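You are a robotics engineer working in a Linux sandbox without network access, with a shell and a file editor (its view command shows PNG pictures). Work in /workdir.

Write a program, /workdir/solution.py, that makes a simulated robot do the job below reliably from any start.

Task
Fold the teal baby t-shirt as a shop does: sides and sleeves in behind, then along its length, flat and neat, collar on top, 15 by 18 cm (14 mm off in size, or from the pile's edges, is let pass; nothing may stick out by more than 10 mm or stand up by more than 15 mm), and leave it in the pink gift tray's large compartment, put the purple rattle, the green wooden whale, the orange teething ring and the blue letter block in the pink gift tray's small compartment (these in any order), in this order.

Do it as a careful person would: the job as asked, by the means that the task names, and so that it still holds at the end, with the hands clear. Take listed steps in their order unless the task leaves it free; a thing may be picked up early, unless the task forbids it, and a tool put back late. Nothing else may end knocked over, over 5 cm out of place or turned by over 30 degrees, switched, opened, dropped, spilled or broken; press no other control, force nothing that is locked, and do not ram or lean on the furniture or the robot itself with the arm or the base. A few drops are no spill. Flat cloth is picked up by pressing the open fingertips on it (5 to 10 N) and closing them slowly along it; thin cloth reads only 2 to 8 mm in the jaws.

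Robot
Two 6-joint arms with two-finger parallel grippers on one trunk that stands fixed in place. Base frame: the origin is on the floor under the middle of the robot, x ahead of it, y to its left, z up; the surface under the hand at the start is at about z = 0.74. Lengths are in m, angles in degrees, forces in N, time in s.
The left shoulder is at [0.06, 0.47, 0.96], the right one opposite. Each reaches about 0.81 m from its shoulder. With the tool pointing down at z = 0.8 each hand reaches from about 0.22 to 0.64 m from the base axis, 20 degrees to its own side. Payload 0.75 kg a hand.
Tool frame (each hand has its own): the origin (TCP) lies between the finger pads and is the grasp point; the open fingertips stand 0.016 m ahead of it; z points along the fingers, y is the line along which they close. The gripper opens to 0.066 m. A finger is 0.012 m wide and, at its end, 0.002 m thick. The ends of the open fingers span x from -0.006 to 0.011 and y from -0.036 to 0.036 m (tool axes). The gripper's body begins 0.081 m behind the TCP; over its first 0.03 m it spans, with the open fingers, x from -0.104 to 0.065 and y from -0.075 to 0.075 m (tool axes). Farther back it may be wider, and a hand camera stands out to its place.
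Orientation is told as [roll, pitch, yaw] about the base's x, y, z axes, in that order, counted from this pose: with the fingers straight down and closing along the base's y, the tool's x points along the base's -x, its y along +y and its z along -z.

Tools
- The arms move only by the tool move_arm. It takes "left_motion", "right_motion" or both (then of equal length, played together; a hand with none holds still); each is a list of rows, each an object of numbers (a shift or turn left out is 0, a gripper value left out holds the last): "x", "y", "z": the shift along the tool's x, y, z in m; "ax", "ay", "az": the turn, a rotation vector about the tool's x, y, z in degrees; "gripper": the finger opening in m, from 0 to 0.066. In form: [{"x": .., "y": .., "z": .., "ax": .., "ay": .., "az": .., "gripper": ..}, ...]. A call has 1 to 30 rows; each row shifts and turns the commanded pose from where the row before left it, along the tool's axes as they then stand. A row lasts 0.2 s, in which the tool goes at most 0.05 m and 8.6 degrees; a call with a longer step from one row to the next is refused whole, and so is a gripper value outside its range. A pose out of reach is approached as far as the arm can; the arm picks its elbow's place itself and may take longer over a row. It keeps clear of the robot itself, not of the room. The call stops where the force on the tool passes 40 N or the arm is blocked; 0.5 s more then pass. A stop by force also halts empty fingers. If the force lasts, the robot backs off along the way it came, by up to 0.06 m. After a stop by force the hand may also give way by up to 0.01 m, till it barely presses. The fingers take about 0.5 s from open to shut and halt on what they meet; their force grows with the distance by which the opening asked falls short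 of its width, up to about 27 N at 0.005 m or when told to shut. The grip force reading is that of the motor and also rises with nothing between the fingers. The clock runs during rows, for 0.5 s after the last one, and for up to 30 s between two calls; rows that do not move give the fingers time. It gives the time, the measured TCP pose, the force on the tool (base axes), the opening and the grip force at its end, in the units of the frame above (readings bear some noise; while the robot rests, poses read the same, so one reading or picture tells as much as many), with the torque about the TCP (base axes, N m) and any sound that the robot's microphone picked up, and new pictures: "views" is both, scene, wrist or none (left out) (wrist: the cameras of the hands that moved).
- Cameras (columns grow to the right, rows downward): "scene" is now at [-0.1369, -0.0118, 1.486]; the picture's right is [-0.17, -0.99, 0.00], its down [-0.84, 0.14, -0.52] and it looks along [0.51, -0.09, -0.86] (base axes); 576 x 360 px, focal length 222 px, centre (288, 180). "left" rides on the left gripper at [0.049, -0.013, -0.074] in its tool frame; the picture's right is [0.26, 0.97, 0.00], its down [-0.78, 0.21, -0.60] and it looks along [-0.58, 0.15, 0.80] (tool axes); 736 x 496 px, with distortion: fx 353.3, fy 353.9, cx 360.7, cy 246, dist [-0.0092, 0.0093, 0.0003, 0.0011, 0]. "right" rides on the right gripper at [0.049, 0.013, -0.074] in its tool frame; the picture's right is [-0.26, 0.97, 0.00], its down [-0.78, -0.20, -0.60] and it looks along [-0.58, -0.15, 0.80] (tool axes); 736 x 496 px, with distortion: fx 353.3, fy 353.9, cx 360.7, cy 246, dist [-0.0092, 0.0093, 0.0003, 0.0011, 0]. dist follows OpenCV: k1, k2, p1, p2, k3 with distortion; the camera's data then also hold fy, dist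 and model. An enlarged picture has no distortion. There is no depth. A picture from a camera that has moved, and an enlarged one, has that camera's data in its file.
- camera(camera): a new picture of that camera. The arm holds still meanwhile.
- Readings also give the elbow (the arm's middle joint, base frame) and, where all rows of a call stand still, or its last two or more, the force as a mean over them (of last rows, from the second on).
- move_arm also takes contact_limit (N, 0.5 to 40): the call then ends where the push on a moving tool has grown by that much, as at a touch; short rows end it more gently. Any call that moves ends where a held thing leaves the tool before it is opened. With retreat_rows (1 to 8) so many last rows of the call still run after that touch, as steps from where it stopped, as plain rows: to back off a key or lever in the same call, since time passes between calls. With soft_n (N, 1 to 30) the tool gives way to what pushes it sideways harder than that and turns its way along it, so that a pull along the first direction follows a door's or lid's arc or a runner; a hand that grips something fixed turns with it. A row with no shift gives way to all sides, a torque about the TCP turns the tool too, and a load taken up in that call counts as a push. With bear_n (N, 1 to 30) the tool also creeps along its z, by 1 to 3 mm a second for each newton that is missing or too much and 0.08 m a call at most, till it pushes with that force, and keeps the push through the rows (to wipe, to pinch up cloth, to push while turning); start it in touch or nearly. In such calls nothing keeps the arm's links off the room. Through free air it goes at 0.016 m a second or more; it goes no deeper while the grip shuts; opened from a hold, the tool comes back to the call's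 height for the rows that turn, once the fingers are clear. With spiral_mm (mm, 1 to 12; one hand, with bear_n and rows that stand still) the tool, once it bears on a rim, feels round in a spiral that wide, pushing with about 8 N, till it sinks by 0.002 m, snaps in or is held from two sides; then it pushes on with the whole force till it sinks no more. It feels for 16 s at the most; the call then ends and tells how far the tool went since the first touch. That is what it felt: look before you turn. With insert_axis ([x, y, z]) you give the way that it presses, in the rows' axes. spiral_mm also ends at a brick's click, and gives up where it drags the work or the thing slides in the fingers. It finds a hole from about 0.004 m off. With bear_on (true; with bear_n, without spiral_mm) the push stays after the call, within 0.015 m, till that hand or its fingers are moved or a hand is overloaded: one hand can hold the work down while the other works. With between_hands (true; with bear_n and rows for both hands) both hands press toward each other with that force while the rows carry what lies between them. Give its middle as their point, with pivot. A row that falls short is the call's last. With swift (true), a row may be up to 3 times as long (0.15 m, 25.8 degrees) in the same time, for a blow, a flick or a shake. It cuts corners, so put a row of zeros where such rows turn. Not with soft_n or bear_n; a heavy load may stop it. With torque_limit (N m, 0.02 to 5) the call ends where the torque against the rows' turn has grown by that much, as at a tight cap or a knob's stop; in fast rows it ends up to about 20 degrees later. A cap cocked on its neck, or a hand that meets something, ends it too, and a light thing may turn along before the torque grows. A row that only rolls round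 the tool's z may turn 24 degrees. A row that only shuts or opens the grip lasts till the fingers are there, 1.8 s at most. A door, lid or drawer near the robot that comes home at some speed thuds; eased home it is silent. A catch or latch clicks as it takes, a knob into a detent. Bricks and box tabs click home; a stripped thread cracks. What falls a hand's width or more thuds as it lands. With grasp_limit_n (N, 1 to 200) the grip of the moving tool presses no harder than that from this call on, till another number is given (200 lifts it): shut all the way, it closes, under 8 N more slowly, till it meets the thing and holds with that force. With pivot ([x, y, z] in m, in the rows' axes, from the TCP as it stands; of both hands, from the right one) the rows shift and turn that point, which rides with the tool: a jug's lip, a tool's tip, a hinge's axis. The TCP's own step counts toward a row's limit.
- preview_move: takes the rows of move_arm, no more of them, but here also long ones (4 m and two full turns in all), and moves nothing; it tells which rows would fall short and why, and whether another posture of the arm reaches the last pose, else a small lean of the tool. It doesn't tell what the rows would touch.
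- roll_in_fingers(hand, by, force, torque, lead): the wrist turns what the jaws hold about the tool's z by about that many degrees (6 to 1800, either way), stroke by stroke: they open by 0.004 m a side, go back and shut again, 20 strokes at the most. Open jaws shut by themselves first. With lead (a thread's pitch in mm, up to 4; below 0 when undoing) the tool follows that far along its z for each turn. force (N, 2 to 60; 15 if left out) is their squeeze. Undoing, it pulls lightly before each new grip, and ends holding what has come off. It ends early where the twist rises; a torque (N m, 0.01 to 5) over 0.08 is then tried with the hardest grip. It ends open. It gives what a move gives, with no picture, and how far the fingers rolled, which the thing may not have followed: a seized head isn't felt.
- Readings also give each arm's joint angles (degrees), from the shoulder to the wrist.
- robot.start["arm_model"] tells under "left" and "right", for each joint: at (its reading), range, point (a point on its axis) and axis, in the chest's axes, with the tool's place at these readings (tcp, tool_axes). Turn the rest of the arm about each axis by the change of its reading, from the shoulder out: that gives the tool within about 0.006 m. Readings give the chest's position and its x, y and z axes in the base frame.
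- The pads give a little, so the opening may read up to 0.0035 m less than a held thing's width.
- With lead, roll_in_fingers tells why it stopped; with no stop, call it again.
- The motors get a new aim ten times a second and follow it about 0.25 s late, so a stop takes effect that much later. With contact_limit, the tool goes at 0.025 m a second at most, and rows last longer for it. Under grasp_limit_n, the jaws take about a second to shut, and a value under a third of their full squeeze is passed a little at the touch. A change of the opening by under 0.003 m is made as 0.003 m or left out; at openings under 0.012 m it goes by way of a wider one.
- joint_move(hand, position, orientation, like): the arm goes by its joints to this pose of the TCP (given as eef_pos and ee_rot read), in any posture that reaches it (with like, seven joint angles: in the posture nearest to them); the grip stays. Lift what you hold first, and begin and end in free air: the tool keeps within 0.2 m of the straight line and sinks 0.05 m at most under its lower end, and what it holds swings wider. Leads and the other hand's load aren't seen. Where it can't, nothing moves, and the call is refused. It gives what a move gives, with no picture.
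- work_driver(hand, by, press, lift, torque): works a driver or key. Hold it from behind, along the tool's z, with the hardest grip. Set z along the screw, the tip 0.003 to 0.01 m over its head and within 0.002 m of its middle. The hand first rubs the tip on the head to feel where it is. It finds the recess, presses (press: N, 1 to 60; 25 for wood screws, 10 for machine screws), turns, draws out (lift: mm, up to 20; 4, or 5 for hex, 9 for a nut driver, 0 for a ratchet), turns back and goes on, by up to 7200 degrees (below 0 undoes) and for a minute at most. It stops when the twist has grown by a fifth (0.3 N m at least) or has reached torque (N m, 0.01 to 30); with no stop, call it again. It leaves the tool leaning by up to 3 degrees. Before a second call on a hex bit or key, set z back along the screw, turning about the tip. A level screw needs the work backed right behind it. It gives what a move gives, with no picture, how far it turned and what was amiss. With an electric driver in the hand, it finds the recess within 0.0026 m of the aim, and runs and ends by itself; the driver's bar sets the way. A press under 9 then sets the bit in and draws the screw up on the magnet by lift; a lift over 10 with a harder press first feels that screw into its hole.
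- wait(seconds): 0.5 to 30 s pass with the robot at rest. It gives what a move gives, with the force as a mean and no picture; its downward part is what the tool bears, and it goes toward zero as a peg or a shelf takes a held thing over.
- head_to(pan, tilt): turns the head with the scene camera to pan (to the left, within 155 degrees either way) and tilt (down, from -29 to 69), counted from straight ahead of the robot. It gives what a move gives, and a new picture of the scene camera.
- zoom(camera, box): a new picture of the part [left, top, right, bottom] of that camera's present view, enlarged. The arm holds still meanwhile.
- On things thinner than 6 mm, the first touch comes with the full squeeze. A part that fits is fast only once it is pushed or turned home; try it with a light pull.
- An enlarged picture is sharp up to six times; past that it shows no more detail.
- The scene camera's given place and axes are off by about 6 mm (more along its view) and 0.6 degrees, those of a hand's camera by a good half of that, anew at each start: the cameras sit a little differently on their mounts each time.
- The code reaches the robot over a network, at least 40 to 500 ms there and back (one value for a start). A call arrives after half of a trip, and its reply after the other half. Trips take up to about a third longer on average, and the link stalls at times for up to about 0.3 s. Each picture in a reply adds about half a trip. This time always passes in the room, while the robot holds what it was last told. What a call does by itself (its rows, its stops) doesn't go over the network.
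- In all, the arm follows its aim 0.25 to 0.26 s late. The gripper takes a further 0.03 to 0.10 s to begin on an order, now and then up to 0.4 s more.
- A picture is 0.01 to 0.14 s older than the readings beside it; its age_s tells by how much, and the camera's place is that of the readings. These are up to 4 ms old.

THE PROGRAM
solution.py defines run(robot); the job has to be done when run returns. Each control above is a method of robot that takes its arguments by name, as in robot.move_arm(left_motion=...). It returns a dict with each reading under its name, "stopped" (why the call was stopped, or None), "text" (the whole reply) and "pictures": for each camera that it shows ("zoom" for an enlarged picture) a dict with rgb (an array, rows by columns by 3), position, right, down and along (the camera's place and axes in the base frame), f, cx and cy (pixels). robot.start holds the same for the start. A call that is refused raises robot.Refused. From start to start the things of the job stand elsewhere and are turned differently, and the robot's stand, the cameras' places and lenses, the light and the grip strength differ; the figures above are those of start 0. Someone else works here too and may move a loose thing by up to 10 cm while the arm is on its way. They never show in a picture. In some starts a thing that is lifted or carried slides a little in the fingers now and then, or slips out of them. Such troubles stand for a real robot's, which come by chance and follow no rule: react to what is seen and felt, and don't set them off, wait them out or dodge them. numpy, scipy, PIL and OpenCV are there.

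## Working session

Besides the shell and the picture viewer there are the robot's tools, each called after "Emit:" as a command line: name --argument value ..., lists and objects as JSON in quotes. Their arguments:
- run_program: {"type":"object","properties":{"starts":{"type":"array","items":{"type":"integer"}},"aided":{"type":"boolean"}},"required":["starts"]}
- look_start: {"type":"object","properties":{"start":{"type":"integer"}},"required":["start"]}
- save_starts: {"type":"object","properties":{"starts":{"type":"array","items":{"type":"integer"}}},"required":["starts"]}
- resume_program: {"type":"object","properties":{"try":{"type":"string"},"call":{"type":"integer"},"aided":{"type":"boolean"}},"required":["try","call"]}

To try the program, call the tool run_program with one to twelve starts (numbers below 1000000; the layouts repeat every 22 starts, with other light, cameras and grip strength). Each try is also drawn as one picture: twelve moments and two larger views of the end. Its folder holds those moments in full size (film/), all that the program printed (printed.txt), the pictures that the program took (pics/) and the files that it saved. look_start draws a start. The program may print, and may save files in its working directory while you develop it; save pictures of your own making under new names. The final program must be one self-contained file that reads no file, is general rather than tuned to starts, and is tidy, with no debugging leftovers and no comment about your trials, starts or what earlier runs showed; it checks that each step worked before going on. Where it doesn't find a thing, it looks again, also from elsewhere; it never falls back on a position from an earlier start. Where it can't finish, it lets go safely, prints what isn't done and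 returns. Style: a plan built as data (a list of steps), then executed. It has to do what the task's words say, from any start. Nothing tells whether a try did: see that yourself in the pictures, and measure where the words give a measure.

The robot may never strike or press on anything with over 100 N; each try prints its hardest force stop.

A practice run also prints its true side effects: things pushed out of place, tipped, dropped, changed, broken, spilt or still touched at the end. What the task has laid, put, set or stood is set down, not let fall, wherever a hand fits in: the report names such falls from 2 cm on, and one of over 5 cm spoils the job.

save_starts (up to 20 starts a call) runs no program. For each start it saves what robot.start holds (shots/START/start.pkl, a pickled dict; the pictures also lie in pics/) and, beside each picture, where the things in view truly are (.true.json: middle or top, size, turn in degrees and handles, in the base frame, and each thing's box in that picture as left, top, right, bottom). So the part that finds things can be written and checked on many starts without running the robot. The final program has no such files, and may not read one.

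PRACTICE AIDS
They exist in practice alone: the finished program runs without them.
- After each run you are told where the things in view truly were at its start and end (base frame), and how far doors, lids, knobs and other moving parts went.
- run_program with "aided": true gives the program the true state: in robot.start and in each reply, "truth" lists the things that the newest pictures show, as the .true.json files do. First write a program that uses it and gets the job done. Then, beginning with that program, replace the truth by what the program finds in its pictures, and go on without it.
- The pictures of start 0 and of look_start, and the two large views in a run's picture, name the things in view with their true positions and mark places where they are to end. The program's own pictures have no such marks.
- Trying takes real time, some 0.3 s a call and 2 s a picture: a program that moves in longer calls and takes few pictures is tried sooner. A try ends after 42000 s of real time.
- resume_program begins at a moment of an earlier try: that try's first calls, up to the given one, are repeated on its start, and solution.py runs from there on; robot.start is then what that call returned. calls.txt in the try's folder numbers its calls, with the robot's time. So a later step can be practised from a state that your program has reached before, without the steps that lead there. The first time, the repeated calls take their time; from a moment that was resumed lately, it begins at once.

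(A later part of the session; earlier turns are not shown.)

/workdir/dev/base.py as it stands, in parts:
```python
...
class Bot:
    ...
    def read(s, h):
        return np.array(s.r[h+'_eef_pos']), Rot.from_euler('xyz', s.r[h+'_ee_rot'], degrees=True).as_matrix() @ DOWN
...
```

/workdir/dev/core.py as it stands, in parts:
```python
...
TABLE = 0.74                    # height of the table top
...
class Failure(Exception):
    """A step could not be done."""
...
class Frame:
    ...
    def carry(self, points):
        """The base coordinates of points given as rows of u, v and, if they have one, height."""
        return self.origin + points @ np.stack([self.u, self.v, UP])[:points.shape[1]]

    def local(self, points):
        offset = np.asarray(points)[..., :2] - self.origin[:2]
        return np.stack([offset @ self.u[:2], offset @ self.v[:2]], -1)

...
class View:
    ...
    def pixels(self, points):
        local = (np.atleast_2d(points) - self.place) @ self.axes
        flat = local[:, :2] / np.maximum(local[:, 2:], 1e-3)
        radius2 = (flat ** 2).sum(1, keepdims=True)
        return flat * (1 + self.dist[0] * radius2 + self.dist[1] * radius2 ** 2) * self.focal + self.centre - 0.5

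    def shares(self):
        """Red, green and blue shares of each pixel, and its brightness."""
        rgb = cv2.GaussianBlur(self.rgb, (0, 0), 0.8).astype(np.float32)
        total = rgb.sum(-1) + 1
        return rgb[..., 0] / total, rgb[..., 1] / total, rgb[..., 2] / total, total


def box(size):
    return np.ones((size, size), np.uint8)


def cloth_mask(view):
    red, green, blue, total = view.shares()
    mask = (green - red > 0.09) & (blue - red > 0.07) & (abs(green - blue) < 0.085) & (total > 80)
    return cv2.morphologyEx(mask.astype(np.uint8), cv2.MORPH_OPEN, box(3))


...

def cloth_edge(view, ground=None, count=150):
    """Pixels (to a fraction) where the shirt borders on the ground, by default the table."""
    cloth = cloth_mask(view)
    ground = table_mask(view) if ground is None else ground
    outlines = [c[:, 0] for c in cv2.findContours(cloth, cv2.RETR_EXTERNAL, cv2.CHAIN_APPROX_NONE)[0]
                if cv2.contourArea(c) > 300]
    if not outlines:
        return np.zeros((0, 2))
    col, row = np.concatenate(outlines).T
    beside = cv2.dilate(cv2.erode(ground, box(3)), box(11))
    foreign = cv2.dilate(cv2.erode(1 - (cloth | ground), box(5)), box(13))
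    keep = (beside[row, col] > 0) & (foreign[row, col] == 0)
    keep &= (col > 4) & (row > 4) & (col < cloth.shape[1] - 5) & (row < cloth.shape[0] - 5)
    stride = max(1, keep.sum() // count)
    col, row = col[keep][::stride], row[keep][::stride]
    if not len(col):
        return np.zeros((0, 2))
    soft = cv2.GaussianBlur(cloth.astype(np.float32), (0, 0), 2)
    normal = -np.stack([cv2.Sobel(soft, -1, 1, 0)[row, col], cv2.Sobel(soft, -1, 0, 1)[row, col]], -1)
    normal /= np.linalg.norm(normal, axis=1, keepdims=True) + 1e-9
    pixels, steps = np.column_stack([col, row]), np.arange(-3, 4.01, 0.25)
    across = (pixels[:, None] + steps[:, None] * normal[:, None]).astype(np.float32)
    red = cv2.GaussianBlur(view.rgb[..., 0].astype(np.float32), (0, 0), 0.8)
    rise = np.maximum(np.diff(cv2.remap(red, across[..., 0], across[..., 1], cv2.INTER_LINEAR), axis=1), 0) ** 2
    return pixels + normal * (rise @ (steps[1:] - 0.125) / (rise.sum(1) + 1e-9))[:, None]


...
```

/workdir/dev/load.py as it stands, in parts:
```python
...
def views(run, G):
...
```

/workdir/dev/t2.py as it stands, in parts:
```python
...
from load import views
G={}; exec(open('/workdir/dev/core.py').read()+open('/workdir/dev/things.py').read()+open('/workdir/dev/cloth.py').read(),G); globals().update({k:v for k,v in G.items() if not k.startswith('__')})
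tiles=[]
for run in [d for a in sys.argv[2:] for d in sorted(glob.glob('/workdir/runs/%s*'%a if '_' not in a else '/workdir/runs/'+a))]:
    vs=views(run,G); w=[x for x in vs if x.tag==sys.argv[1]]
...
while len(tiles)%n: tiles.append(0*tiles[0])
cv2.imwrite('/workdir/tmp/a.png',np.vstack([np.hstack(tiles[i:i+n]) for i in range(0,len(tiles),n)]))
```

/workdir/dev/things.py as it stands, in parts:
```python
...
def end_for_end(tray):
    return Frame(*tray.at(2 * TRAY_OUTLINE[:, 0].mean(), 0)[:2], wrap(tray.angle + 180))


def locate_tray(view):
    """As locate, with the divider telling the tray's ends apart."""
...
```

```bash
cd /workdir && ls runs | tail -20; ls runs/036_start12 | head -100; cat runs/036_start12/printed.txt; grep -v '^[a-z_]* *w[0-9]' runs/036_start12/log.txt | cut -c1-220
```

```text
035_start1
035_start12
035_start15
035_start16
035_start2
035_start20
035_start21
035_start3
035_start6
035_start7
035_start8
035_start9
036_start1
036_start10
036_start12
036_start13
036_start17
036_start20
036_start4
036_start9
calls.txt
d001_shirt.jpg
d002_tray.jpg
d003_tray.jpg
d004_tray.jpg
d005_rattle.jpg
d006_whale.jpg
d007_ring.jpg
d008_block.jpg
d009_shirt.jpg
d010_shirt.jpg
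d011_press_r.jpg
d012_press_l.jpg
d013_shut_r.jpg
d014_shut_l.jpg
d015_fold.jpg
d016_fold.jpg
d017_shirt.jpg
d018_shirt.jpg
d019_fold.jpg
d020_press_l.jpg
d021_press_r.jpg
d022_shut_l.jpg
d023_shut_r.jpg
d024_fold.jpg
d025_fold.jpg
d026_shirt.jpg
d027_press_l.jpg
d028_press_r.jpg
d029_shut_l.jpg
d030_shut_r.jpg
d031_lifted.jpg
d032_shirt.jpg
d033_press_l.jpg
d034_press_r.jpg
d035_shut_l.jpg
d036_shut_r.jpg
d037_lifted.jpg
d038_laid.jpg
d039_pack.jpg
d040_pack.jpg
d041_pack.jpg
d042_pack.jpg
d043_tray.jpg
d044_tray.jpg
d045_pack.jpg
d046_press_l.jpg
d047_press_r.jpg
d048_shut_l.jpg
d049_shut_r.jpg
d050_half.jpg
d051_hang.jpg
d052_rim.jpg
d053_in.jpg
d054_tray.jpg
d055_done.jpg
d056_t0_l.jpg
d057_t1_l.jpg
d058_tray.jpg
d059_tucked.jpg
d060_rattle.jpg
d061_whale.jpg
d062_ring.jpg
d063_block.jpg
d064_tray.jpg
d065_tray.jpg
d066_top_l.jpg
d067_top_l.jpg
d068_top_l.jpg
d069_side.jpg
d070_tray.jpg
d071_stowed.jpg
d072_rattle.jpg
d073_hover.jpg
d074_hover.jpg
d075_held_l.jpg
d076_over.jpg
d077_down_l.jpg
d078_hover.jpg
d079_held_l.jpg
d080_over.jpg
d081_down_l.jpg
d082_stowed.jpg
d083_tray.jpg
d084_stowed.jpg
d085_whale.jpg
d086_hover.jpg
d087_held_l.jpg
d088_over.jpg
d089_down_l.jpg
d090_stowed.jpg
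d091_tray.jpg
d092_stowed.jpg
d093_ring.jpg
d094_hover.jpg
d095_held_l.jpg
d096_over.jpg
d097_down_l.jpg
d098_stowed.jpg
d099_tray.jpg
Trying to fold the shirt along its length: the left hand does not reach its place
Done.
# STEP survey the flat shirt 0
# CALL 0
# shirt Frame(0.2168, 0.0447, -4.9) 1.0
# calib Frame(0.1986, 0.0382, -4.1) [1.   1.   1.   0.99 0.96 0.93 1.   1.   1.   1.   0.93 0.88] [74, 74, 73, 71, 75, 75, 73, 73, 72, 71, 75, 74] 
  [-6.7 -2.6  2.8 -0.4  0.6  0.4] [ 0.2  0.2  0.6  0.7  2.8  1.1  4.3 -1.8 -4.2  0.2 -0.1  0. ] [ 2.3 -0.2  0.3 -6.  -1.2 -3.  -1.6  0.4 -1.1 -0.   0.1 -0.1]
# STEP make room for the folding 0
# CALL 27
# tray Frame(0.3107, -0.3176, 1.9) 0.7 {'name': "pink gift tray's large compartment", 'top': [0.311, -0.317, 0.744], 'size': [0.184, 0.214], 'yaw': -88.0}
# tray Frame(0.3107, -0.3175, 1.9) 0.74 {'name': "pink gift tray's large compartment", 'top': [0.311, -0.317, 0.744], 'size': [0.184, 0.214], 'yaw': -88.0}
# tray Frame(0.3621, -0.3441, 1.0) 0.99 {'name': "pink gift tray's large compartment", 'top': [0.359, -0.344, 0.744], 'size': [0.184, 0.214], 'yaw': -89.0}
# purple rattle Frame(0.1930, 0.2875, 12.3) 0.26 {'name': 'purple rattle', 'centre': [0.208, 0.323, 0.756], 'size': [0.096, 0.036, 0.031], 'yaw': 126.0, 'tilt': 0, 'foot_top_z': [0.74, 0.771]}
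# green wooden whale Frame(0.5551, 0.3655, 68.1) 0.95 {'name': 'green wooden whale', 'centre': [0.553, 0.354, 0.75], 'size': [0.063, 0.02, 0.032], 'yaw': 71.0, 'tilt': 90, 'foot_top_z': [0.74, 0.76]}
# orange teething ring Frame(0.3698, 0.2686, -2.4) 1.0 {'name': 'orange teething ring', 'centre': [0.371, 0.267, 0.748], 'size': [0.052, 0.049, 0.016], 'yaw': 24.0, 'tilt': 0, 'foot_top_z': [0.74, 0.756]}
# blue letter block Frame(0.3856, 0.4344, 38.5) 0.89 {'name': 'blue letter block', 'centre': [0.387, 0.432, 0.758], 'size': [0.036, 0.036, 0.036], 'yaw': -52.0, 'tilt': 0, 'foot_top_z': [0.74, 0.776]}
# STEP fold the left side and sleeve in 0
# CALL 48
# shirt Frame(0.1987, 0.0386, -4.2) 1.0
# shirt Frame(0.3061, -0.0709, 21.3) 1.0
# fold 1 Frame(0.2973, -0.0640, 23.4) 1.0 542 (array([0.0684, 0.0646]), array([0.02, 0.3 ]))
# wanted [0.062 0.072] miss [array([-7., -5.]), array([-7., -2.])]
# fold 1 Frame(0.2950, -0.0676, 24.2) 1.0 460 (array([0.0709, 0.0644]), array([0.02, 0.31]))
# truth top 0.758 corners [   2 -136] [ 269 -211] [346  57] [ 3 70] own [   2 -136    2] [ 4 16 17] [256 -68  13] [ 269 -211    3] neck [345  -4]
# STEP fold the right side and sleeve in 0
# CALL 84
# shirt Frame(0.2955, -0.0672, 24.1) 1.0
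# shirt Frame(0.3020, 0.0814, -14.3) 1.0
# fold 1 Frame(0.3025, 0.0820, -14.7) 0.94 466 (array([0.0708, 0.0655]), array([0.02, 0.31]))
# fold -1 Frame(0.2936, 0.0767, -15.7) 1.0 390 (array([0.0639, 0.0794]), array([0.02, 0.26]))
# wanted [0.059 0.075] miss [array([-4., -4.]), array([ -7., -13.])]
# fold -1 Frame(0.2956, 0.0871, -19.6) 0.98 721 (array([0.0698, 0.0792]), array([0.02, 0.31]))
# truth top 0.765 corners [334 -85] [341  56] [ 1 66] [  6 -68] own [ 13 -17  20] [ 3 14 17] [257 -71  11] [270  37  21] neck [342  -7]
# STEP fold the shirt along its length 0
# CALL 119
# shirt Frame(0.2957, 0.0871, -19.6) 1.0
# skew 0 8
# lifted Frame(0.2816, 0.1022, -21.4) 1.0
# FAILED the left hand does not reach its place
# STEP fold the shirt along its length 1
# CALL 142
# shirt Frame(0.2846, 0.0927, -19.9) 0.98
# skew 0 8
# lifted Frame(0.2658, 0.1064, -19.9) 1.0
# truth top 0.779 corners [348 -84] [366  51] [226  77] [210 -64] own [362 -20  16] [377  33  13] [274 -65   9] [304  40  11] neck [360 -10]
# pack Frame(0.4627, 0.0382, -24.9) len 0.174 wid 0.158
# truth top 0.777 corners [163 -65] [165  68] [-1 70] [  0 -72] own [157 -14   2] [172  28   2] [ 64 -65   9] [80 45 12] neck [146  -1]
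# STEP bring the folded shirt near 0
# CALL 164
# pack Frame(0.4643, 0.0412, -27.1) len 0.172 wid 0.157
# truth top 0.777 corners [165 -62] [162  72] [-4 66] [  3 -75] own [157 -11   2] [170  31   2] [ 66 -66   9] [78 44 12] neck [146   2]
# pack Frame(0.2622, 0.0014, -2.0) len 0.174 wid 0.153
# truth top 0.780 corners [  6 -68] [168 -58] [164  77] [-2 71] own [160  -6   2] [173  31   1] [ 70 -62   9] [80 49 11] neck [149   7]
# STEP lay the shirt in the large compartment 0
# CALL 176
# pack Frame(0.2622, 0.0014, -2.0) len 0.175 wid 0.153
# truth top 0.780 corners [  6 -68] [168 -58] [164  77] [-2 71] own [160  -6   2] [173  31   1] [ 70 -62   9] [80 49 11] neck [149   7]
# tray Frame(0.3619, -0.3441, 1.0) 0.99 {'name': "pink gift tray's large compartment", 'top': [0.359, -0.344, 0.744], 'size': [0.184, 0.214], 'yaw': -89.0}
# tray Frame(0.5502, -0.0038, -3.7) 0.99 {'name': "pink gift tray's large compartment", 'top': [0.549, -0.005, 0.744], 'size': [0.184, 0.214], 'yaw': -94.0}
# pack Frame(0.2622, 0.0014, -2.0) len 0.175 wid 0.153
# truth top 0.780 corners [  6 -68] [168 -58] [164  77] [-2 71] own [160  -6   2] [173  31   1] [ 70 -62   9] [80 49 11] neck [149   7]
# skew 0 5
# truth top 0.845 corners [161 -61] [158  76] [63 75] [ 53 -73] own [153 -10   2] [166  28   1] [ 72 -63  27] [86 47 26] neck [142   1]
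# truth top 0.858 corners [-55 -64] [-56  62] [-138   64] [-143  -75] own [-136  -13    4] [-121   21    1] [-107  -63   64] [-109   43   60] neck [-141    0]
# truth top 0.814 corners [ 26 -67] [34 56] [-98  64] [-95 -71] own [-87 -18  14] [-93  41  18] [-23 -63  17] [-22  43  13] neck [-103    2]
# truth top 0.777 corners [ 65 -70] [73 61] [-45  87] [-65 -73] own [-63 -17  14] [-66  46  18] [  9 -63  18] [ 8 44 14] neck [-71   5]
# tray Frame(0.5479, -0.0029, -3.7) 0.99 {'name': "pink gift tray's large compartment", 'top': [0.547, -0.004, 0.744], 'size': [0.184, 0.214], 'yaw': -94.0}
# truth top 0.776 corners [ 86 -72] [77 62] [-48  86] [-67 -75] own [-66 -19  13] [-70  43  16] [  4 -65  17] [ 4 42 13] neck [-73   3]
# tuck left -0.04586913399299774 0.07209664721808133
# truth top 0.776 corners [ 86 -72] [77 62] [-48  86] [-67 -75] own [-66 -19  13] [-70  43  16] [  4 -65  17] [ 4 42 13] neck [-73   3]
# tray Frame(0.5480, -0.0029, -3.7) 0.99 {'name': "pink gift tray's large compartment", 'top': [0.547, -0.004, 0.744], 'size': [0.184, 0.214], 'yaw': -94.0}
# truth top 0.776 corners [ 85 -72] [74 64] [-56  81] [-67 -77] own [-66 -20  13] [-74  37  16] [  4 -66  17] [ 1 42 13] neck [-75   0]
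# STEP bring the tray to the toys 0
# CALL 229
# purple rattle Frame(0.1933, 0.2863, 14.1) 0.26 {'name': 'purple rattle', 'centre': [0.208, 0.323, 0.756], 'size': [0.096, 0.036, 0.031], 'yaw': 126.0, 'tilt': 0, 'foot_top_z': [0.74, 0.771]}
# green wooden whale Frame(0.5551, 0.3656, 68.2) 0.95 {'name': 'green wooden whale', 'centre': [0.553, 0.354, 0.75], 'size': [0.063, 0.02, 0.032], 'yaw': 71.0, 'tilt': 90, 'foot_top_z': [0.74, 0.76]}
# orange teething ring Frame(0.3698, 0.2686, -1.8) 1.0 {'name': 'orange teething ring', 'centre': [0.371, 0.267, 0.748], 'size': [0.052, 0.049, 0.016], 'yaw': 24.0, 'tilt': 0, 'foot_top_z': [0.74, 0.756]}
# blue letter block Frame(0.3857, 0.4344, 38.5) 0.9 {'name': 'blue letter block', 'centre': [0.387, 0.432, 0.758], 'size': [0.036, 0.036, 0.036], 'yaw': -52.0, 'tilt': 0, 'foot_top_z': [0.74, 0.776]}
# tray Frame(0.5481, -0.0029, -3.8) 0.99 {'name': "pink gift tray's large compartment", 'top': [0.547, -0.004, 0.744], 'size': [0.184, 0.214], 'yaw': -94.0}
# tray Frame(0.3279, 0.0729, -1.5) 0.77 {'name': "pink gift tray's large compartment", 'top': [0.331, 0.073, 0.744], 'size': [0.184, 0.214], 'yaw': -92.0}
# truth top 0.776 corners [ 90 -70] [77 65] [-53  83] [-64 -77] own [-63 -21  13] [-71  38  16] [  9 -65  17] [ 4 43 13] neck [-73   1]
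# STEP put the purple rattle in the small compartment 0
# CALL 257
# tray Frame(0.3277, 0.0731, -1.5) 0.77 {'name': "pink gift tray's large compartment", 'top': [0.331, 0.073, 0.744], 'size': [0.184, 0.214], 'yaw': -92.0}
# {'name': 'purple rattle', 'centre': [0.208, 0.323, 0.756], 'size': [0.096, 0.036, 0.031], 'yaw': 126.0, 'tilt': 0, 'foot_top_z': [0.74, 0.771]}
# purple rattle Frame(0.1929, 0.2877, -167.9) 0.26 {'name': 'purple rattle', 'centre': [0.208, 0.323, 0.756], 'size': [0.096, 0.036, 0.031], 'yaw': 126.0, 'tilt': 0, 'foot_top_z': [0.74, 0.771]}
# hover Frame(0.2040, 0.3217, 122.3) 0.63
# hover Frame(0.2074, 0.3220, 125.6) 0.82
# grip lean 27 roll -15
# hover Frame(0.3314, 0.3702, 0.2) 0.98
# grip lean 0 roll 0
# {'name': 'purple rattle', 'centre': [0.491, 0.013, 0.76], 'size': [0.096, 0.036, 0.031], 'yaw': 178.0, 'tilt': 0, 'foot_top_z': [0.744, 0.775]}
# STEP put the green wooden whale in the small compartment 0
# CALL 332
# tray Frame(0.3189, 0.0807, -0.7) 0.76 {'name': "pink gift tray's large compartment", 'top': [0.322, 0.081, 0.744], 'size': [0.184, 0.214], 'yaw': -91.0}
# {'name': 'green wooden whale', 'centre': [0.553, 0.354, 0.75], 'size': [0.063, 0.02, 0.032], 'yaw': 71.0, 'tilt': 90, 'foot_top_z': [0.74, 0.76]}
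# green wooden whale Frame(0.5552, 0.3656, 68.1) 0.95 {'name': 'green wooden whale', 'centre': [0.553, 0.354, 0.75], 'size': [0.063, 0.02, 0.032], 'yaw': 71.0, 'tilt': 90, 'foot_top_z': [0.74, 0.76]}
# hover Frame(0.5523, 0.3694, 69.4) 0.96
# grip lean 0 roll 0
# {'name': 'green wooden whale', 'centre': [0.473, 0.068, 0.754], 'size': [0.063, 0.02, 0.032], 'yaw': -1.0, 'tilt': 90, 'foot_top_z': [0.744, 0.764]}
# STEP put the orange teething ring in the small compartment 0
# CALL 357
# tray Frame(0.3163, 0.0862, -0.2) 0.73 {'name': "pink gift tray's large compartment", 'top': [0.319, 0.086, 0.744], 'size': [0.184, 0.214], 'yaw': -90.0}
# {'name': 'orange teething ring', 'centre': [0.371, 0.267, 0.748], 'size': [0.052, 0.049, 0.016], 'yaw': 24.0, 'tilt': 0, 'foot_top_z': [0.74, 0.756]}
# orange teething ring Frame(0.3698, 0.2685, -6.6) 1.0 {'name': 'orange teething ring', 'centre': [0.371, 0.267, 0.748], 'size': [0.052, 0.049, 0.016], 'yaw': 24.0, 'tilt': 0, 'foot_top_z': [0.74, 0.756]}
# hover Frame(0.3689, 0.2679, -3.7) 1.0
# grip lean 0 roll 0
# {'name': 'orange teething ring', 'centre': [0.456, 0.131, 0.752], 'size': [0.052, 0.049, 0.016], 'yaw': 58.0, 'tilt': 0, 'foot_top_z': [0.744, 0.76]}
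# STEP put the blue letter block in the small compartment 0
# CALL 383
# tray Frame(0.3135, 0.0909, 0.5) 0.75 {'name': "pink gift tray's large compartment", 'top': [0.317, 0.091, 0.744], 'size': [0.184, 0.214], 'yaw': -90.0}
# {'name': 'blue letter block', 'centre': [0.387, 0.432, 0.758], 'size': [0.036, 0.036, 0.036], 'yaw': -52.0, 'tilt': 0, 'foot_top_z': [0.74, 0.776]}
# blue letter block Frame(0.3856, 0.4344, 38.5) 0.9 {'name': 'blue letter block', 'centre': [0.387, 0.432, 0.758], 'size': [0.036, 0.036, 0.036], 'yaw': -52.0, 'tilt': 0, 'foot_top_z': [0.74, 0.776]}
# hover Frame(0.3862, 0.4367, 37.2) 0.89
# grip lean 0 roll 0
# {'name': 'blue letter block', 'centre': [0.513, 0.137, 0.762], 'size': [0.036, 0.036, 0.036], 'yaw': -91.0, 'tilt': 0, 'foot_top_z': [0.744, 0.78]}
# STEP put the tray back 0
# CALL 410
# tray Frame(0.3122, 0.0907, 0.5) 0.7 {'name': "pink gift tray's large compartment", 'top': [0.317, 0.091, 0.744], 'size': [0.184, 0.214], 'yaw': -90.0}
# tray Frame(0.3060, -0.3192, 2.8) 0.72 {'name': "pink gift tray's large compartment", 'top': [0.306, -0.319, 0.744], 'size': [0.184, 0.214], 'yaw': -87.0}
```

```bash
cd /workdir && sed -n '/STEP put the purple/,/STEP put the blue/p' runs/036_start12/log.txt | cut -c1-170 | grep -v "^# {" ; python3 dev/an13.py 036 | head -60
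```

```text
# STEP put the purple rattle in the small compartment 0
# CALL 257
# tray Frame(0.3277, 0.0731, -1.5) 0.77 {'name': "pink gift tray's large compartment", 'top': [0.331, 0.073, 0.744], 'size': [0.184, 0.214], 'yaw': -92.0}
# purple rattle Frame(0.1929, 0.2877, -167.9) 0.26 {'name': 'purple rattle', 'centre': [0.208, 0.323, 0.756], 'size': [0.096, 0.036, 0.031], 'yaw': 126.0, 'tilt': 0, 'foo
pick      w6368 t482.3 | l [219 289 826] e[-1  2 -2] r[0 0 0] F[ 1 -1  3] o65.8 g0 
# hover Frame(0.2040, 0.3217, 122.3) 0.63
pick      w6375 t491.9 | l [218 338 828] e[-2  1 -1] r[0 0 0] F[1 0 3] o65.8 g0 
# hover Frame(0.2074, 0.3220, 125.6) 0.82
# grip lean 27 roll -15
pick      w6381 t500.3 | l [218 325 784] e[-4  3 -2] r[0 1 0] F[-4  3  2] o38.6 g0 
settle    w6382 t501.5 | l [222 322 783] e[ 0  0 -3] r[0 0 0] F[-3  2  1] o38.6 g0 
pick      w6383 t503.5 | l [209 320 751] e[ 5 -2  1] r[0 0 0] F[ 2 -1  3] o38.6 g0 
settle    w6384 t504.6 | l [203 322 748] e[-1  0 -2] r[0 0 0] F[4 0 4] o38.9 g0 
pick      w6386 t507.0 | l [201 323 747] e[-3  1 -3] r[0 0 0] F[ 3 -1  1] o12.6 g19 
pick      w6387 t508.8 | l [227 324 774] e[-5  2 -6] r[1 1 0] F[-1  0 -7] o12.6 g19 
set_down  w6391 t511.9 | l [322 372 816] e[-3  2 -3] r[0 1 0] F[-6  1  0] o12.6 g19 
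settle    w6392 t513.0 | l [326 371 816] e[ 0  1 -3] r[0 1 0] F[-6  2  0] o12.6 g19 
set_down  w6395 t515.7 | l [329 370 775] e[3 0 0] r[0 0 0] F[ 2 -1  3] o12.6 g19 
set_down  w6396 t517.1 | l [326 370 757] e[1 0 0] r[0 0 0] F[3 0 3] o12.6 g19 
set_down  w6397 t518.4 | l [326 371 748] e[0 1 3] r[0 0 0] F[ 1  2 11] o12.9 g20 
settle    w6399 t519.6 | l [326 371 743] e[ 0  1 -2] r[0 0 0] F[ 0  2 12] o12.3 g18 
set_down  w6401 t521.9 | l [325 367 743] e[ 0 -3 -2] r[0 0 0] F[ 3 -2 12] o24.1 g0 
set_down  w6403 t524.4 | l [329 368 821] e[ -8  -2 -12] r[0 2 0] F[ 0 -1 -5] o24.1 g0 
pick      w6404 t527.1 | l [303 371 820] e[-2  1  0] r[0 0 0] F[ 0 -1  4] o66.1 g0 
# hover Frame(0.3314, 0.3702, 0.2) 0.98
# grip lean 0 roll 0
pick      w6407 t529.9 | l [324 372 782] e[-8  2 -3] r[0 1 0] F[-5  2  3] o38.9 g0 
settle    w6407 t531.0 | l [333 369 782] e[ 2 -1 -3] r[0 1 0] F[-5  2  2] o38.9 g0 
pick      w6408 t533.0 | l [336 368 743] e[ 5 -2 -2] r[0 0 0] F[ 1 -1  3] o38.9 g0 
settle    w6409 t534.1 | l [332 370 742] e[ 1  0 -3] r[0 1 0] F[ 6 -2 -2] o38.9 g0 
pick      w6411 t536.9 | l [330 372 742] e[-2  2 -3] r[0 1 0] F[ 3 -1 -2] o10.4 g18 
pick      w6413 t538.4 | l [327 371 769] e[-5  1 -6] r[0 1 0] F[ 4 -2 -6] o10.4 g18 
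set_down  w6420 t544.1 | l [489  10 812] e[ -5   3 -11] r[1 1 0] F[-10  10   0] o10.4 g18 
settle    w6421 t545.3 | l [494   6 812] e[ -1  -1 -11] r[1 1 0] F[-10  12   1] o10.4 g18 
set_down  w6424 t548.0 | l [494   6 769] e[  0   0 -10] r[1 1 0] F[-2  1  2] o10.4 g18 
set_down  w6426 t549.6 | l [495   6 753] e[ 1  0 -8] r[1 1 0] F[-6  7  4] o10.1 g19 
set_down  w6428 t551.0 | l [497   4 751] e[ 3 -2  2] r[0 0 0] F[0 0 9] o10.4 g18 
settle    w6429 t552.2 | l [497   4 751] e[ 3 -2  2] r[0 0 0] F[ 6 -8 12] o10.1 g19 
set_down  w6433 t555.0 | l [497   4 753] e[ 3 -3  4] r[0 0 0] F[-3  3  1] o22.4 g0 
set_down  w6445 t557.4 | l [485  16 804] e[ -4   5 -34] r[2 2 0] F[ 2 -3 -5] o22.4 g0 
park      w6447 t561.0 | l [300 459 966] e[ 0 -1 -4] r[0 1 0] F[5 0 2] o22.4 g0 
# STEP put the green wooden whale in the small compartment 0
# CALL 332
# tray Frame(0.3189, 0.0807, -0.7) 0.76 {'name': "pink gift tray's large compartment", 'top': [0.322, 0.081, 0.744], 'size': [0.184, 0.214], 'yaw': -91.0}
# green wooden whale Frame(0.5552, 0.3656, 68.1) 0.95 {'name': 'green wooden whale', 'centre': [0.553, 0.354, 0.75], 'size': [0.063, 0.02, 0.032], 'yaw': 71.0, 'tilt': 90
pick      w6453 t568.7 | l [543 346 815] e[-3  3 -5] r[0 1 0] F[0 0 2] o66.1 g0 
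# hover Frame(0.5523, 0.3694, 69.4) 0.96
# grip lean 0 roll 0
pick      w6456 t572.1 | l [548 370 781] e[-4  0 -4] r[0 1 0] F[1 0 2] o56.0 g0 
settle    w6457 t573.2 | l [548 370 776] e[-4  0 -9] r[0 1 0] F[-9  2  2] o56.0 g0 
pick      w6458 t575.2 | l [550 370 745] e[-2  0  0] r[0 1 0] F[-10   2  14] o55.2 g0 
pick      w6460 t577.6 | l [556 368 744] e[ 3 -2 -1] r[0 0 0] F[-3  0  7] o30.8 g19 
pick      w6461 t579.2 | l [544 371 756] e[ -8   1 -19] r[0 2 0] F[11 -1 -6] o30.8 g19 
set_down  w6467 t584.7 | l [479  68 815] e[-6  4 -8] r[1 1 0] F[-10  10   0] o30.8 g19 
settle    w6468 t585.8 | l [484  64 815] e[-1 -1 -8] r[1 1 0] F[-12  11   0] o30.8 g20 
set_down  w6471 t588.7 | l [486  63 769] e[  1  -1 -10] r[1 1 0] F[ 0 -1  2] o30.8 g20 
set_down  w6473 t590.0 | l [486  64 754] e[ 1 -1 -7] r[0 1 0] F[ 0 -2  2] o30.8 g19 
set_down  w6474 t591.4 | l [486  64 749] e[1 0 0] r[0 1 0] F[ 3 -3 13] o30.8 g19 
set_down  w6485 t593.7 | l [486  62 749] e[ 1 -3  0] r[0 0 0] F[-3  3  9] o42.8 g0 
set_down  w6496 t596.2 | l [480  69 811] e[ -4   4 -28] r[2 2 0] F[ 4 -4 -4] o42.8 g0 
park      w6498 t599.6 | l [304 456 965] e[ 4 -4 -5] r[0 1 0] F[6 0 0] o42.8 g0 
# STEP put the orange teething ring in the small compartment 0
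# CALL 357
# tray Frame(0.3163, 0.0862, -0.2) 0.73 {'name': "pink gift tray's large compartment", 'top': [0.319, 0.086, 0.744], 'size': [0.184, 0.214], 'yaw': -90.0}
# orange teething ring Frame(0.3698, 0.2685, -6.6) 1.0 {'name': 'orange teething ring', 'centre': [0.371, 0.267, 0.748], 'size': [0.052, 0.049, 0.016], 'yaw': 24.0, 'tilt
pick      w6504 t606.5 | l [348 285 815] e[-1  2 -3] r[0 0 0] F[ 0 -1  4] o65.8 g0 
# hover Frame(0.3689, 0.2679, -3.7) 1.0
# grip lean 0 roll 0
pick      w6507 t609.3 | l [363 273 779] e[-6  6 -4] r[1 1 0] F[-4  3  3] o65.8 g0 
settle    w6507 t610.5 | l [370 266 779] e[ 1 -2 -4] r[1 1 0] F[-5  4  1] o65.8 g0 
pick      w6509 t612.4 | l [372 266 743] e[ 3 -2  0] r[1 1 0] F[-3  4 10] o65.8 g0 
settle    w6510 t613.6 | l [372 266 743] e[ 3 -2  0] r[0 0 0] F[ 4 -2  8] o65.8 g0 
pick      w6511 t615.6 | l [373 267 743] e[ 4 -1  0] r[0 0 0] F[2 0 6] o50.7 g18 
pick      w6513 t617.2 | l [364 271 761] e[ -5   3 -12] r[1 1 0] F[ 3 -2 -6] o50.7 g19 
set_down  w6518 t621.3 | l [453 133 812] e[-6  3 -9] r[1 1 0] F[-8  6  0] o50.7 g18 
settle    w6519 t622.4 | l [459 128 812] e[-1 -1 -9] r[1 1 0] F[-8  7  1] o50.7 g18 
set_down  w6522 t625.1 | l [461 127 771] e[ 2 -3 -6] r[0 1 0] F[0 0 2] o50.7 g18 
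set_down  w6523 t626.5 | l [460 128 754] e[ 1 -2 -5] r[0 1 0] F[ 0 -1  2] o50.7 g18 
set_down  w6525 t627.8 | l [461 128 748] e[ 2 -2  1] r[ 0  0 -1] F[ 1 -1 16] o50.7 g18 
set_down  w6537 t629.9 | l [462 127 748] e[ 3 -3  1] r[0 0 0] F[ 6 -6 11] o62.4 g0 
set_down  w6548 t632.3 | l [454 135 815] e[ -6   6 -22] r[2 2 0] F[ 1  0 -5] o62.7 g0 
park      w6550 t635.3 | l [301 461 967] e[ 1  1 -3] r[0 1 0] F[ 5 -1  0] o62.7 g0 
# STEP put the blue letter block in the small compartment 0
036_start1 ['hover purple 9 (put the purple)']
036_start12 ['hover purple 35 (put the purple)', 'hover blue 84 (put the purple)', 'blue moved 84 (put the blue l)']
036_start17 ['orange moved 108 (bring the tray)']
036_start4 ['hover green 17 (put the green )', 'hover green 15 (put the green )', 'hover orange 109 (put the green )', 'orange moved 109 (put the orange)']
('fold the left si', 'slide', 'l') 8 z 5.2 +- 0.7 (4..6)  F 10.2 max 12
('fold the left si', 'slide', 'r') 8 z 4.2 +- 0.4 (4..5)  F 8.5 max 11
('fold the left si', 'pinch', 'r') 8 z 4.8 +- 1.2 (3..6)  F 10.6 max 14
('fold the left si', 'pinch', 'l') 8 z 4.8 +- 0.8 (3..6)  F 15.1 max 18
('fold the right s', 'slide', 'l') 8 z 6.0 +- 0.7 (5..7)  F 9.0 max 12
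('fold the right s', 'slide', 'r') 8 z 7.8 +- 0.8 (7..9)  F 9.0 max 11
('fold the right s', 'pinch', 'l') 8 z 6.0 +- 1.1 (4..8)  F 11.2 max 16
('fold the right s', 'pinch', 'r') 8 z 3.9 +- 0.6 (3..5)  F 12.2 max 15
('fold the shirt a', 'pinch', 'l') 9 z 9.9 +- 0.6 (9..11)  F 23.8 max 30
('fold the shirt a', 'pinch', 'r') 9 z 9.1 +- 0.7 (8..10)  F 14.6 max 18
('bring the folded', 'slide', 'l') 8 z 15.5 +- 0.9 (14..17)  F 8.6 max 10
('lay the shirt in', 'pinch', 'l') 8 z 12.1 +- 1.1 (10..13)  F 13.4 max 22
('lay the shirt in', 'pinch', 'r') 8 z 11.4 +- 0.9 (10..12)  F 12.4 max 16
```

```bash
cd /workdir && grep -l -i "left the\|leaves\|slipp\|no longer" runs/*/log.txt | head -20; grep -h "FAILED" runs/0[23]*/log.txt | sed 's/[0-9.]\+/N/g' | sort | uniq -c | sort -rn | head -20; grep -l "STEP put the blue" runs/*/log.txt | sed 's/.*start//; s/.log.txt//' | sort -n | uniq | tr '\n' ' '; cat dev/load.py; python3 dev/t2.py done 035 036
```

```text
runs/010_start154/log.txt
runs/012_start26/log.txt
runs/012_start48/log.txt
runs/012_start70/log.txt
runs/018_start114/log.txt
runs/019_start114/log.txt
runs/021_start34/log.txt
runs/025_start27/log.txt
runs/027_start27/log.txt
runs/027_start34/log.txt
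runs/028_start27/log.txt
runs/030_start2/log.txt
runs/030_start7/log.txt
runs/031_start12/log.txt
runs/031_start16/log.txt
runs/031_start3/log.txt
runs/031_start7/log.txt
runs/032_start1/log.txt
runs/032_start12/log.txt
runs/032_start20/log.txt
      9 # FAILED the left hand holds no cloth
      6 # FAILED the right hand holds no cloth
      6 # FAILED the left hand does not reach its place
      3 # FAILED the shirt does not slide to its place
      2 # FAILED the shirt is not to be seen lying flat
      1 # FAILED the shirt does not lie as a pack
      1 # FAILED the right hand does not reach its place
      1 # FAILED stopped in row N (right hand): the held thing left the tool
      1 # FAILED stopped in row N (left hand): the held thing left the tool
      1 # FAILED stopped in row N (left hand): the force on the tool passed its limit at N N (the readings are from after the stop)
      1 # FAILED stopped in row N (left hand): the arm was blocked (arm near the robot's body)
1 3 4 5 7 9 10 12 13 16 17 20 27 39 import pickle, cv2, numpy as np, glob
def views(run, G):
    out=[]
    with open(run+'/views.pkl','rb') as f:
        while True:
            try: n,tag,d=pickle.load(f)
            except EOFError: break
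            v=G['View'].__new__(G['View']); v.__dict__.update(d); v.rgb=cv2.imread('%s/d%03d_%s.jpg'%(run,n,tag))[...,::-1].copy(); v.tag=tag; v.n=n
            out.append(v)
    return out
/035_start1 print u  -1.. 62 mid  -4 w  86 near L,R [58. 87.] W 145 mid [74. 88.] far [78. 74.] u -77..152
035_start12 print u -27.. 23 mid   4 w  84 near L,R [66. 81.] W 147 mid [70. 95.] far [69. 77.] u -76..118
035_start15 print u -22.. 37 mid  -9 w  85 near L,R [64. 86.] W 149 mid [75. 85.] far [81. 75.] u -75..124
/workdir/runs/035_start16 none (360, 576, 3) 59278 [ 49. 113. 119.]
/035_start2 print u  -7.. 52 mid  -9 w  88 near L,R [60. 87.] W 147 mid [75. 88.] far [81. 74.] u -77..149
035_start20 print u -17.. 34 mid   4 w  88 near L,R [79. 83.] W 162 mid [79. 83.] far [69. 77.] u -77..114
035_start21 print u  -4.. 51 mid  -6 w  86 near L,R [65. 82.] W 147 mid [74. 83.] far [77. 71.] u -76..142
/035_start3 print u   1.. 55 mid  -8 w  89 near L,R [81. 66.] W 147 mid [80. 73.] far  u -86..75
/035_start6 print u -20.. 36 mid   0 w  85 near L,R [58. 89.] W 147 mid [63. 96.] far [65. 90.] u -76..123Traceback (most recent call last):
  File "/workdir/dev/t2.py", line 19, in <module>
    print(run[-11:],'print u %3d..%3d mid %3d w %3d'%(q[:,0].min()*1e3,q[:,0].max()*1e3,mid*1e3,np.ptp(q[:,1])*1e3),'near L,R',np.round(np.array(f(near))*1e3),'W %d'%(sum(f(near))*1e3),'mid',np.round(np.array(f(midz))*1e3),'far',np.round(np.array(f(far))*1e3) if far.any() else '', 'u %d..%d'%(u.min()*1e3,u.max()*1e3))
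                                                                                                                                                 ~^^^^^^
  File "/workdir/dev/t2.py", line 18, in <lambda>
    f=lambda k:(v[k].max()-mid, mid-v[k].min())
                ~~~~~~~~^^
    return umr_maximum(a, axis, None, out, keepdims, initial, where)
ValueError: zero-size array to reduction operation maximum which has no identity
```

```bash
cd /workdir && cp dev/job.py dev/job_036.py && cp dev/cloth.py dev/cloth_036.py && cp dev/core.py dev/core_036.py && cat >> dev/cloth.py <<'F'


def measure_in_tray(view, tray):
    """The outline of the shirt in the tray's frame and the middle (u, v) of the print on its front, if that is up."""
    cloth = cloth_mask(view)
    outlines = cv2.findContours(cv2.morphologyEx(cloth, cv2.MORPH_CLOSE, box(13)), cv2.RETR_EXTERNAL,
                                cv2.CHAIN_APPROX_NONE)[0]
    if not outlines:
        raise Failure("the shirt is not to be seen in the tray")
    pack = cv2.fillPoly(np.zeros_like(cloth), [max(outlines, key=cv2.contourArea)], 1)
    outline = tray.local(view.points(cloth_edge(view, 1 - pack, 600, pack), TABLE + 0.014))
    printed = cv2.erode(pack, box(13)) & (view.rgb[..., 0] > 2.2 * np.median(view.rgb[..., 0][cloth > 0]))
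    rows, cols = np.nonzero(cv2.morphologyEx(printed & (view.shares()[0] > 0.3), cv2.MORPH_OPEN, box(9)))
    if len(rows) < 500:
        return outline, None
    points = tray.local(view.points(np.column_stack([cols, rows]), TABLE + 0.03))
    return outline, (points.min(0) + points.max(0)) / 2
F
python3 - <<'F'
import re
p='/workdir/dev/core.py'; s=open(p).read()
s=s.replace('''def cloth_edge(view, ground=None, count=150):
    """Pixels (to a fraction) where the shirt borders on the ground, by default the table."""
    cloth = cloth_mask(view)
''','''def cloth_edge(view, ground=None, count=150, cloth=None):
    """Pixels (to a fraction) where the cloth borders on the ground, by default where the shirt does on the table."""
    cloth = cloth_mask(view) if cloth is None else cloth
''')
open(p,'w').write(s)
F
cat > dev/t3.py <<'F'
import sys, pickle, cv2, numpy as np, glob, re
sys.path.insert(0,'/workdir/dev')
from load import views
G={}; exec(open('/workdir/dev/core.py').read()+open('/workdir/dev/things.py').read()+open('/workdir/dev/cloth.py').read(),G); globals().update({k:v for k,v in G.items() if not k.startswith('__')})
tiles=[]
for run in [d for a in sys.argv[2:] for d in sorted(glob.glob('/workdir/runs/%s*'%a if '_' not in a else '/workdir/runs/'+a))]:
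  vs=views(run,G)
  for tag in sys.argv[1].split(','):
    w=[x for x in vs if x.tag==tag]
    if not w: continue
    w=w[-1]; tray,_=locate_tray([x for x in vs if x.tag=='tray' and x.n<w.n][-1])
    if abs(tray.angle)>90: tray=end_for_end(tray)
    p,mid=measure_in_tray(w,tray); u,v=p.T
    res=0.0007; U,V=np.meshgrid(np.arange(0.125,-0.125,-res),np.arange(0.105,-0.105,-res),indexing='ij')
    px=w.pixels(tray.carry(np.c_[U.ravel(),V.ravel(),np.full(U.size,0.014)])).astype(np.float32).reshape(*U.shape,2)
    im=cv2.convertScaleAbs(cv2.remap(w.rgb,px[...,0],px[...,1],1)[...,::-1],alpha=1.6)
    for a,b_ in p: cv2.circle(im,(int((0.105-b_)/res),int((0.125-a)/res)),1,(255,255,255),-1)
    cv2.putText(im,run.split('/')[-1].replace('start','')+' '+tag,(4,16),0,0.55,(0,0,0),2); tiles.append(im)
    if mid is None: print(run[-11:],tag,'no print'); continue
    cv2.circle(im,(int((0.105-mid[1])/res),int((0.125-mid[0])/res)),4,(0,0,0),-1)
    k=u<mid[0]+0.03; o=''
    for s in (1,-1):
        r=s*(v[k]-mid[1]); o+=' | %d at u %d'%(r.max()*1e3,u[k][r>r.max()-0.003].mean()*1e3)
    print(run[-11:],tag,'mid',np.round(mid*1e3),o,'| W %d'%(np.ptp(v[k])*1e3),'u %d..%d'%(u.min()*1e3,u.max()*1e3))
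n=6
while len(tiles)%n: tiles.append(0*tiles[0])
cv2.imwrite('/workdir/tmp/a.png',np.vstack([np.hstack(tiles[i:i+n]) for i in range(0,len(tiles),n)]))
F
python3 dev/t3.py done,tucked 036
```

```text
/036_start1 done mid [23. -4.]  | 89 at u -53 | 71 at u -17 | W 160 u -77..109
/036_start1 tucked mid [22. -4.]  | 83 at u -47 | 72 at u -23 | W 155 u -77..108
036_start10 done mid [26. -2.]  | 75 at u -13 | 75 at u -50 | W 150 u -76..114
036_start10 tucked mid [25. -1.]  | 75 at u -14 | 74 at u -50 | W 150 u -76..114
036_start12 done mid [15. -2.]  | 89 at u -43 | 78 at u -11 | W 167 u -77..105
036_start12 tucked mid [13. -3.]  | 83 at u -50 | 79 at u -12 | W 162 u -77..102
036_start13 done mid [27.  4.]  | 82 at u -41 | 81 at u -35 | W 163 u -72..116
036_start13 tucked mid [27.  4.]  | 76 at u -16 | 80 at u -25 | W 156 u -71..116
036_start17 done mid [22. -5.]  | 82 at u -63 | 74 at u -41 | W 157 u -76..100
036_start17 tucked mid [21. -4.]  | 83 at u -64 | 74 at u -35 | W 157 u -77..99
036_start20 done mid [21. -8.]  | 84 at u -51 | 73 at u -28 | W 157 u -77..108
036_start20 tucked mid [21. -8.]  | 83 at u -47 | 73 at u -33 | W 157 u -77..107
/036_start4 done mid [30.  8.]  | 78 at u -12 | 86 at u -48 | W 165 u -73..115
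/036_start4 tucked mid [30.  8.]  | 78 at u -15 | 79 at u -2 | W 158 u -73..115
/036_start9 done mid [13. -2.]  | 74 at u -31 | 81 at u -44 | W 155 u -76..96
/036_start9 tucked mid [13. -3.]  | 74 at u -31 | 78 at u -30 | W 153 u -76..96
```

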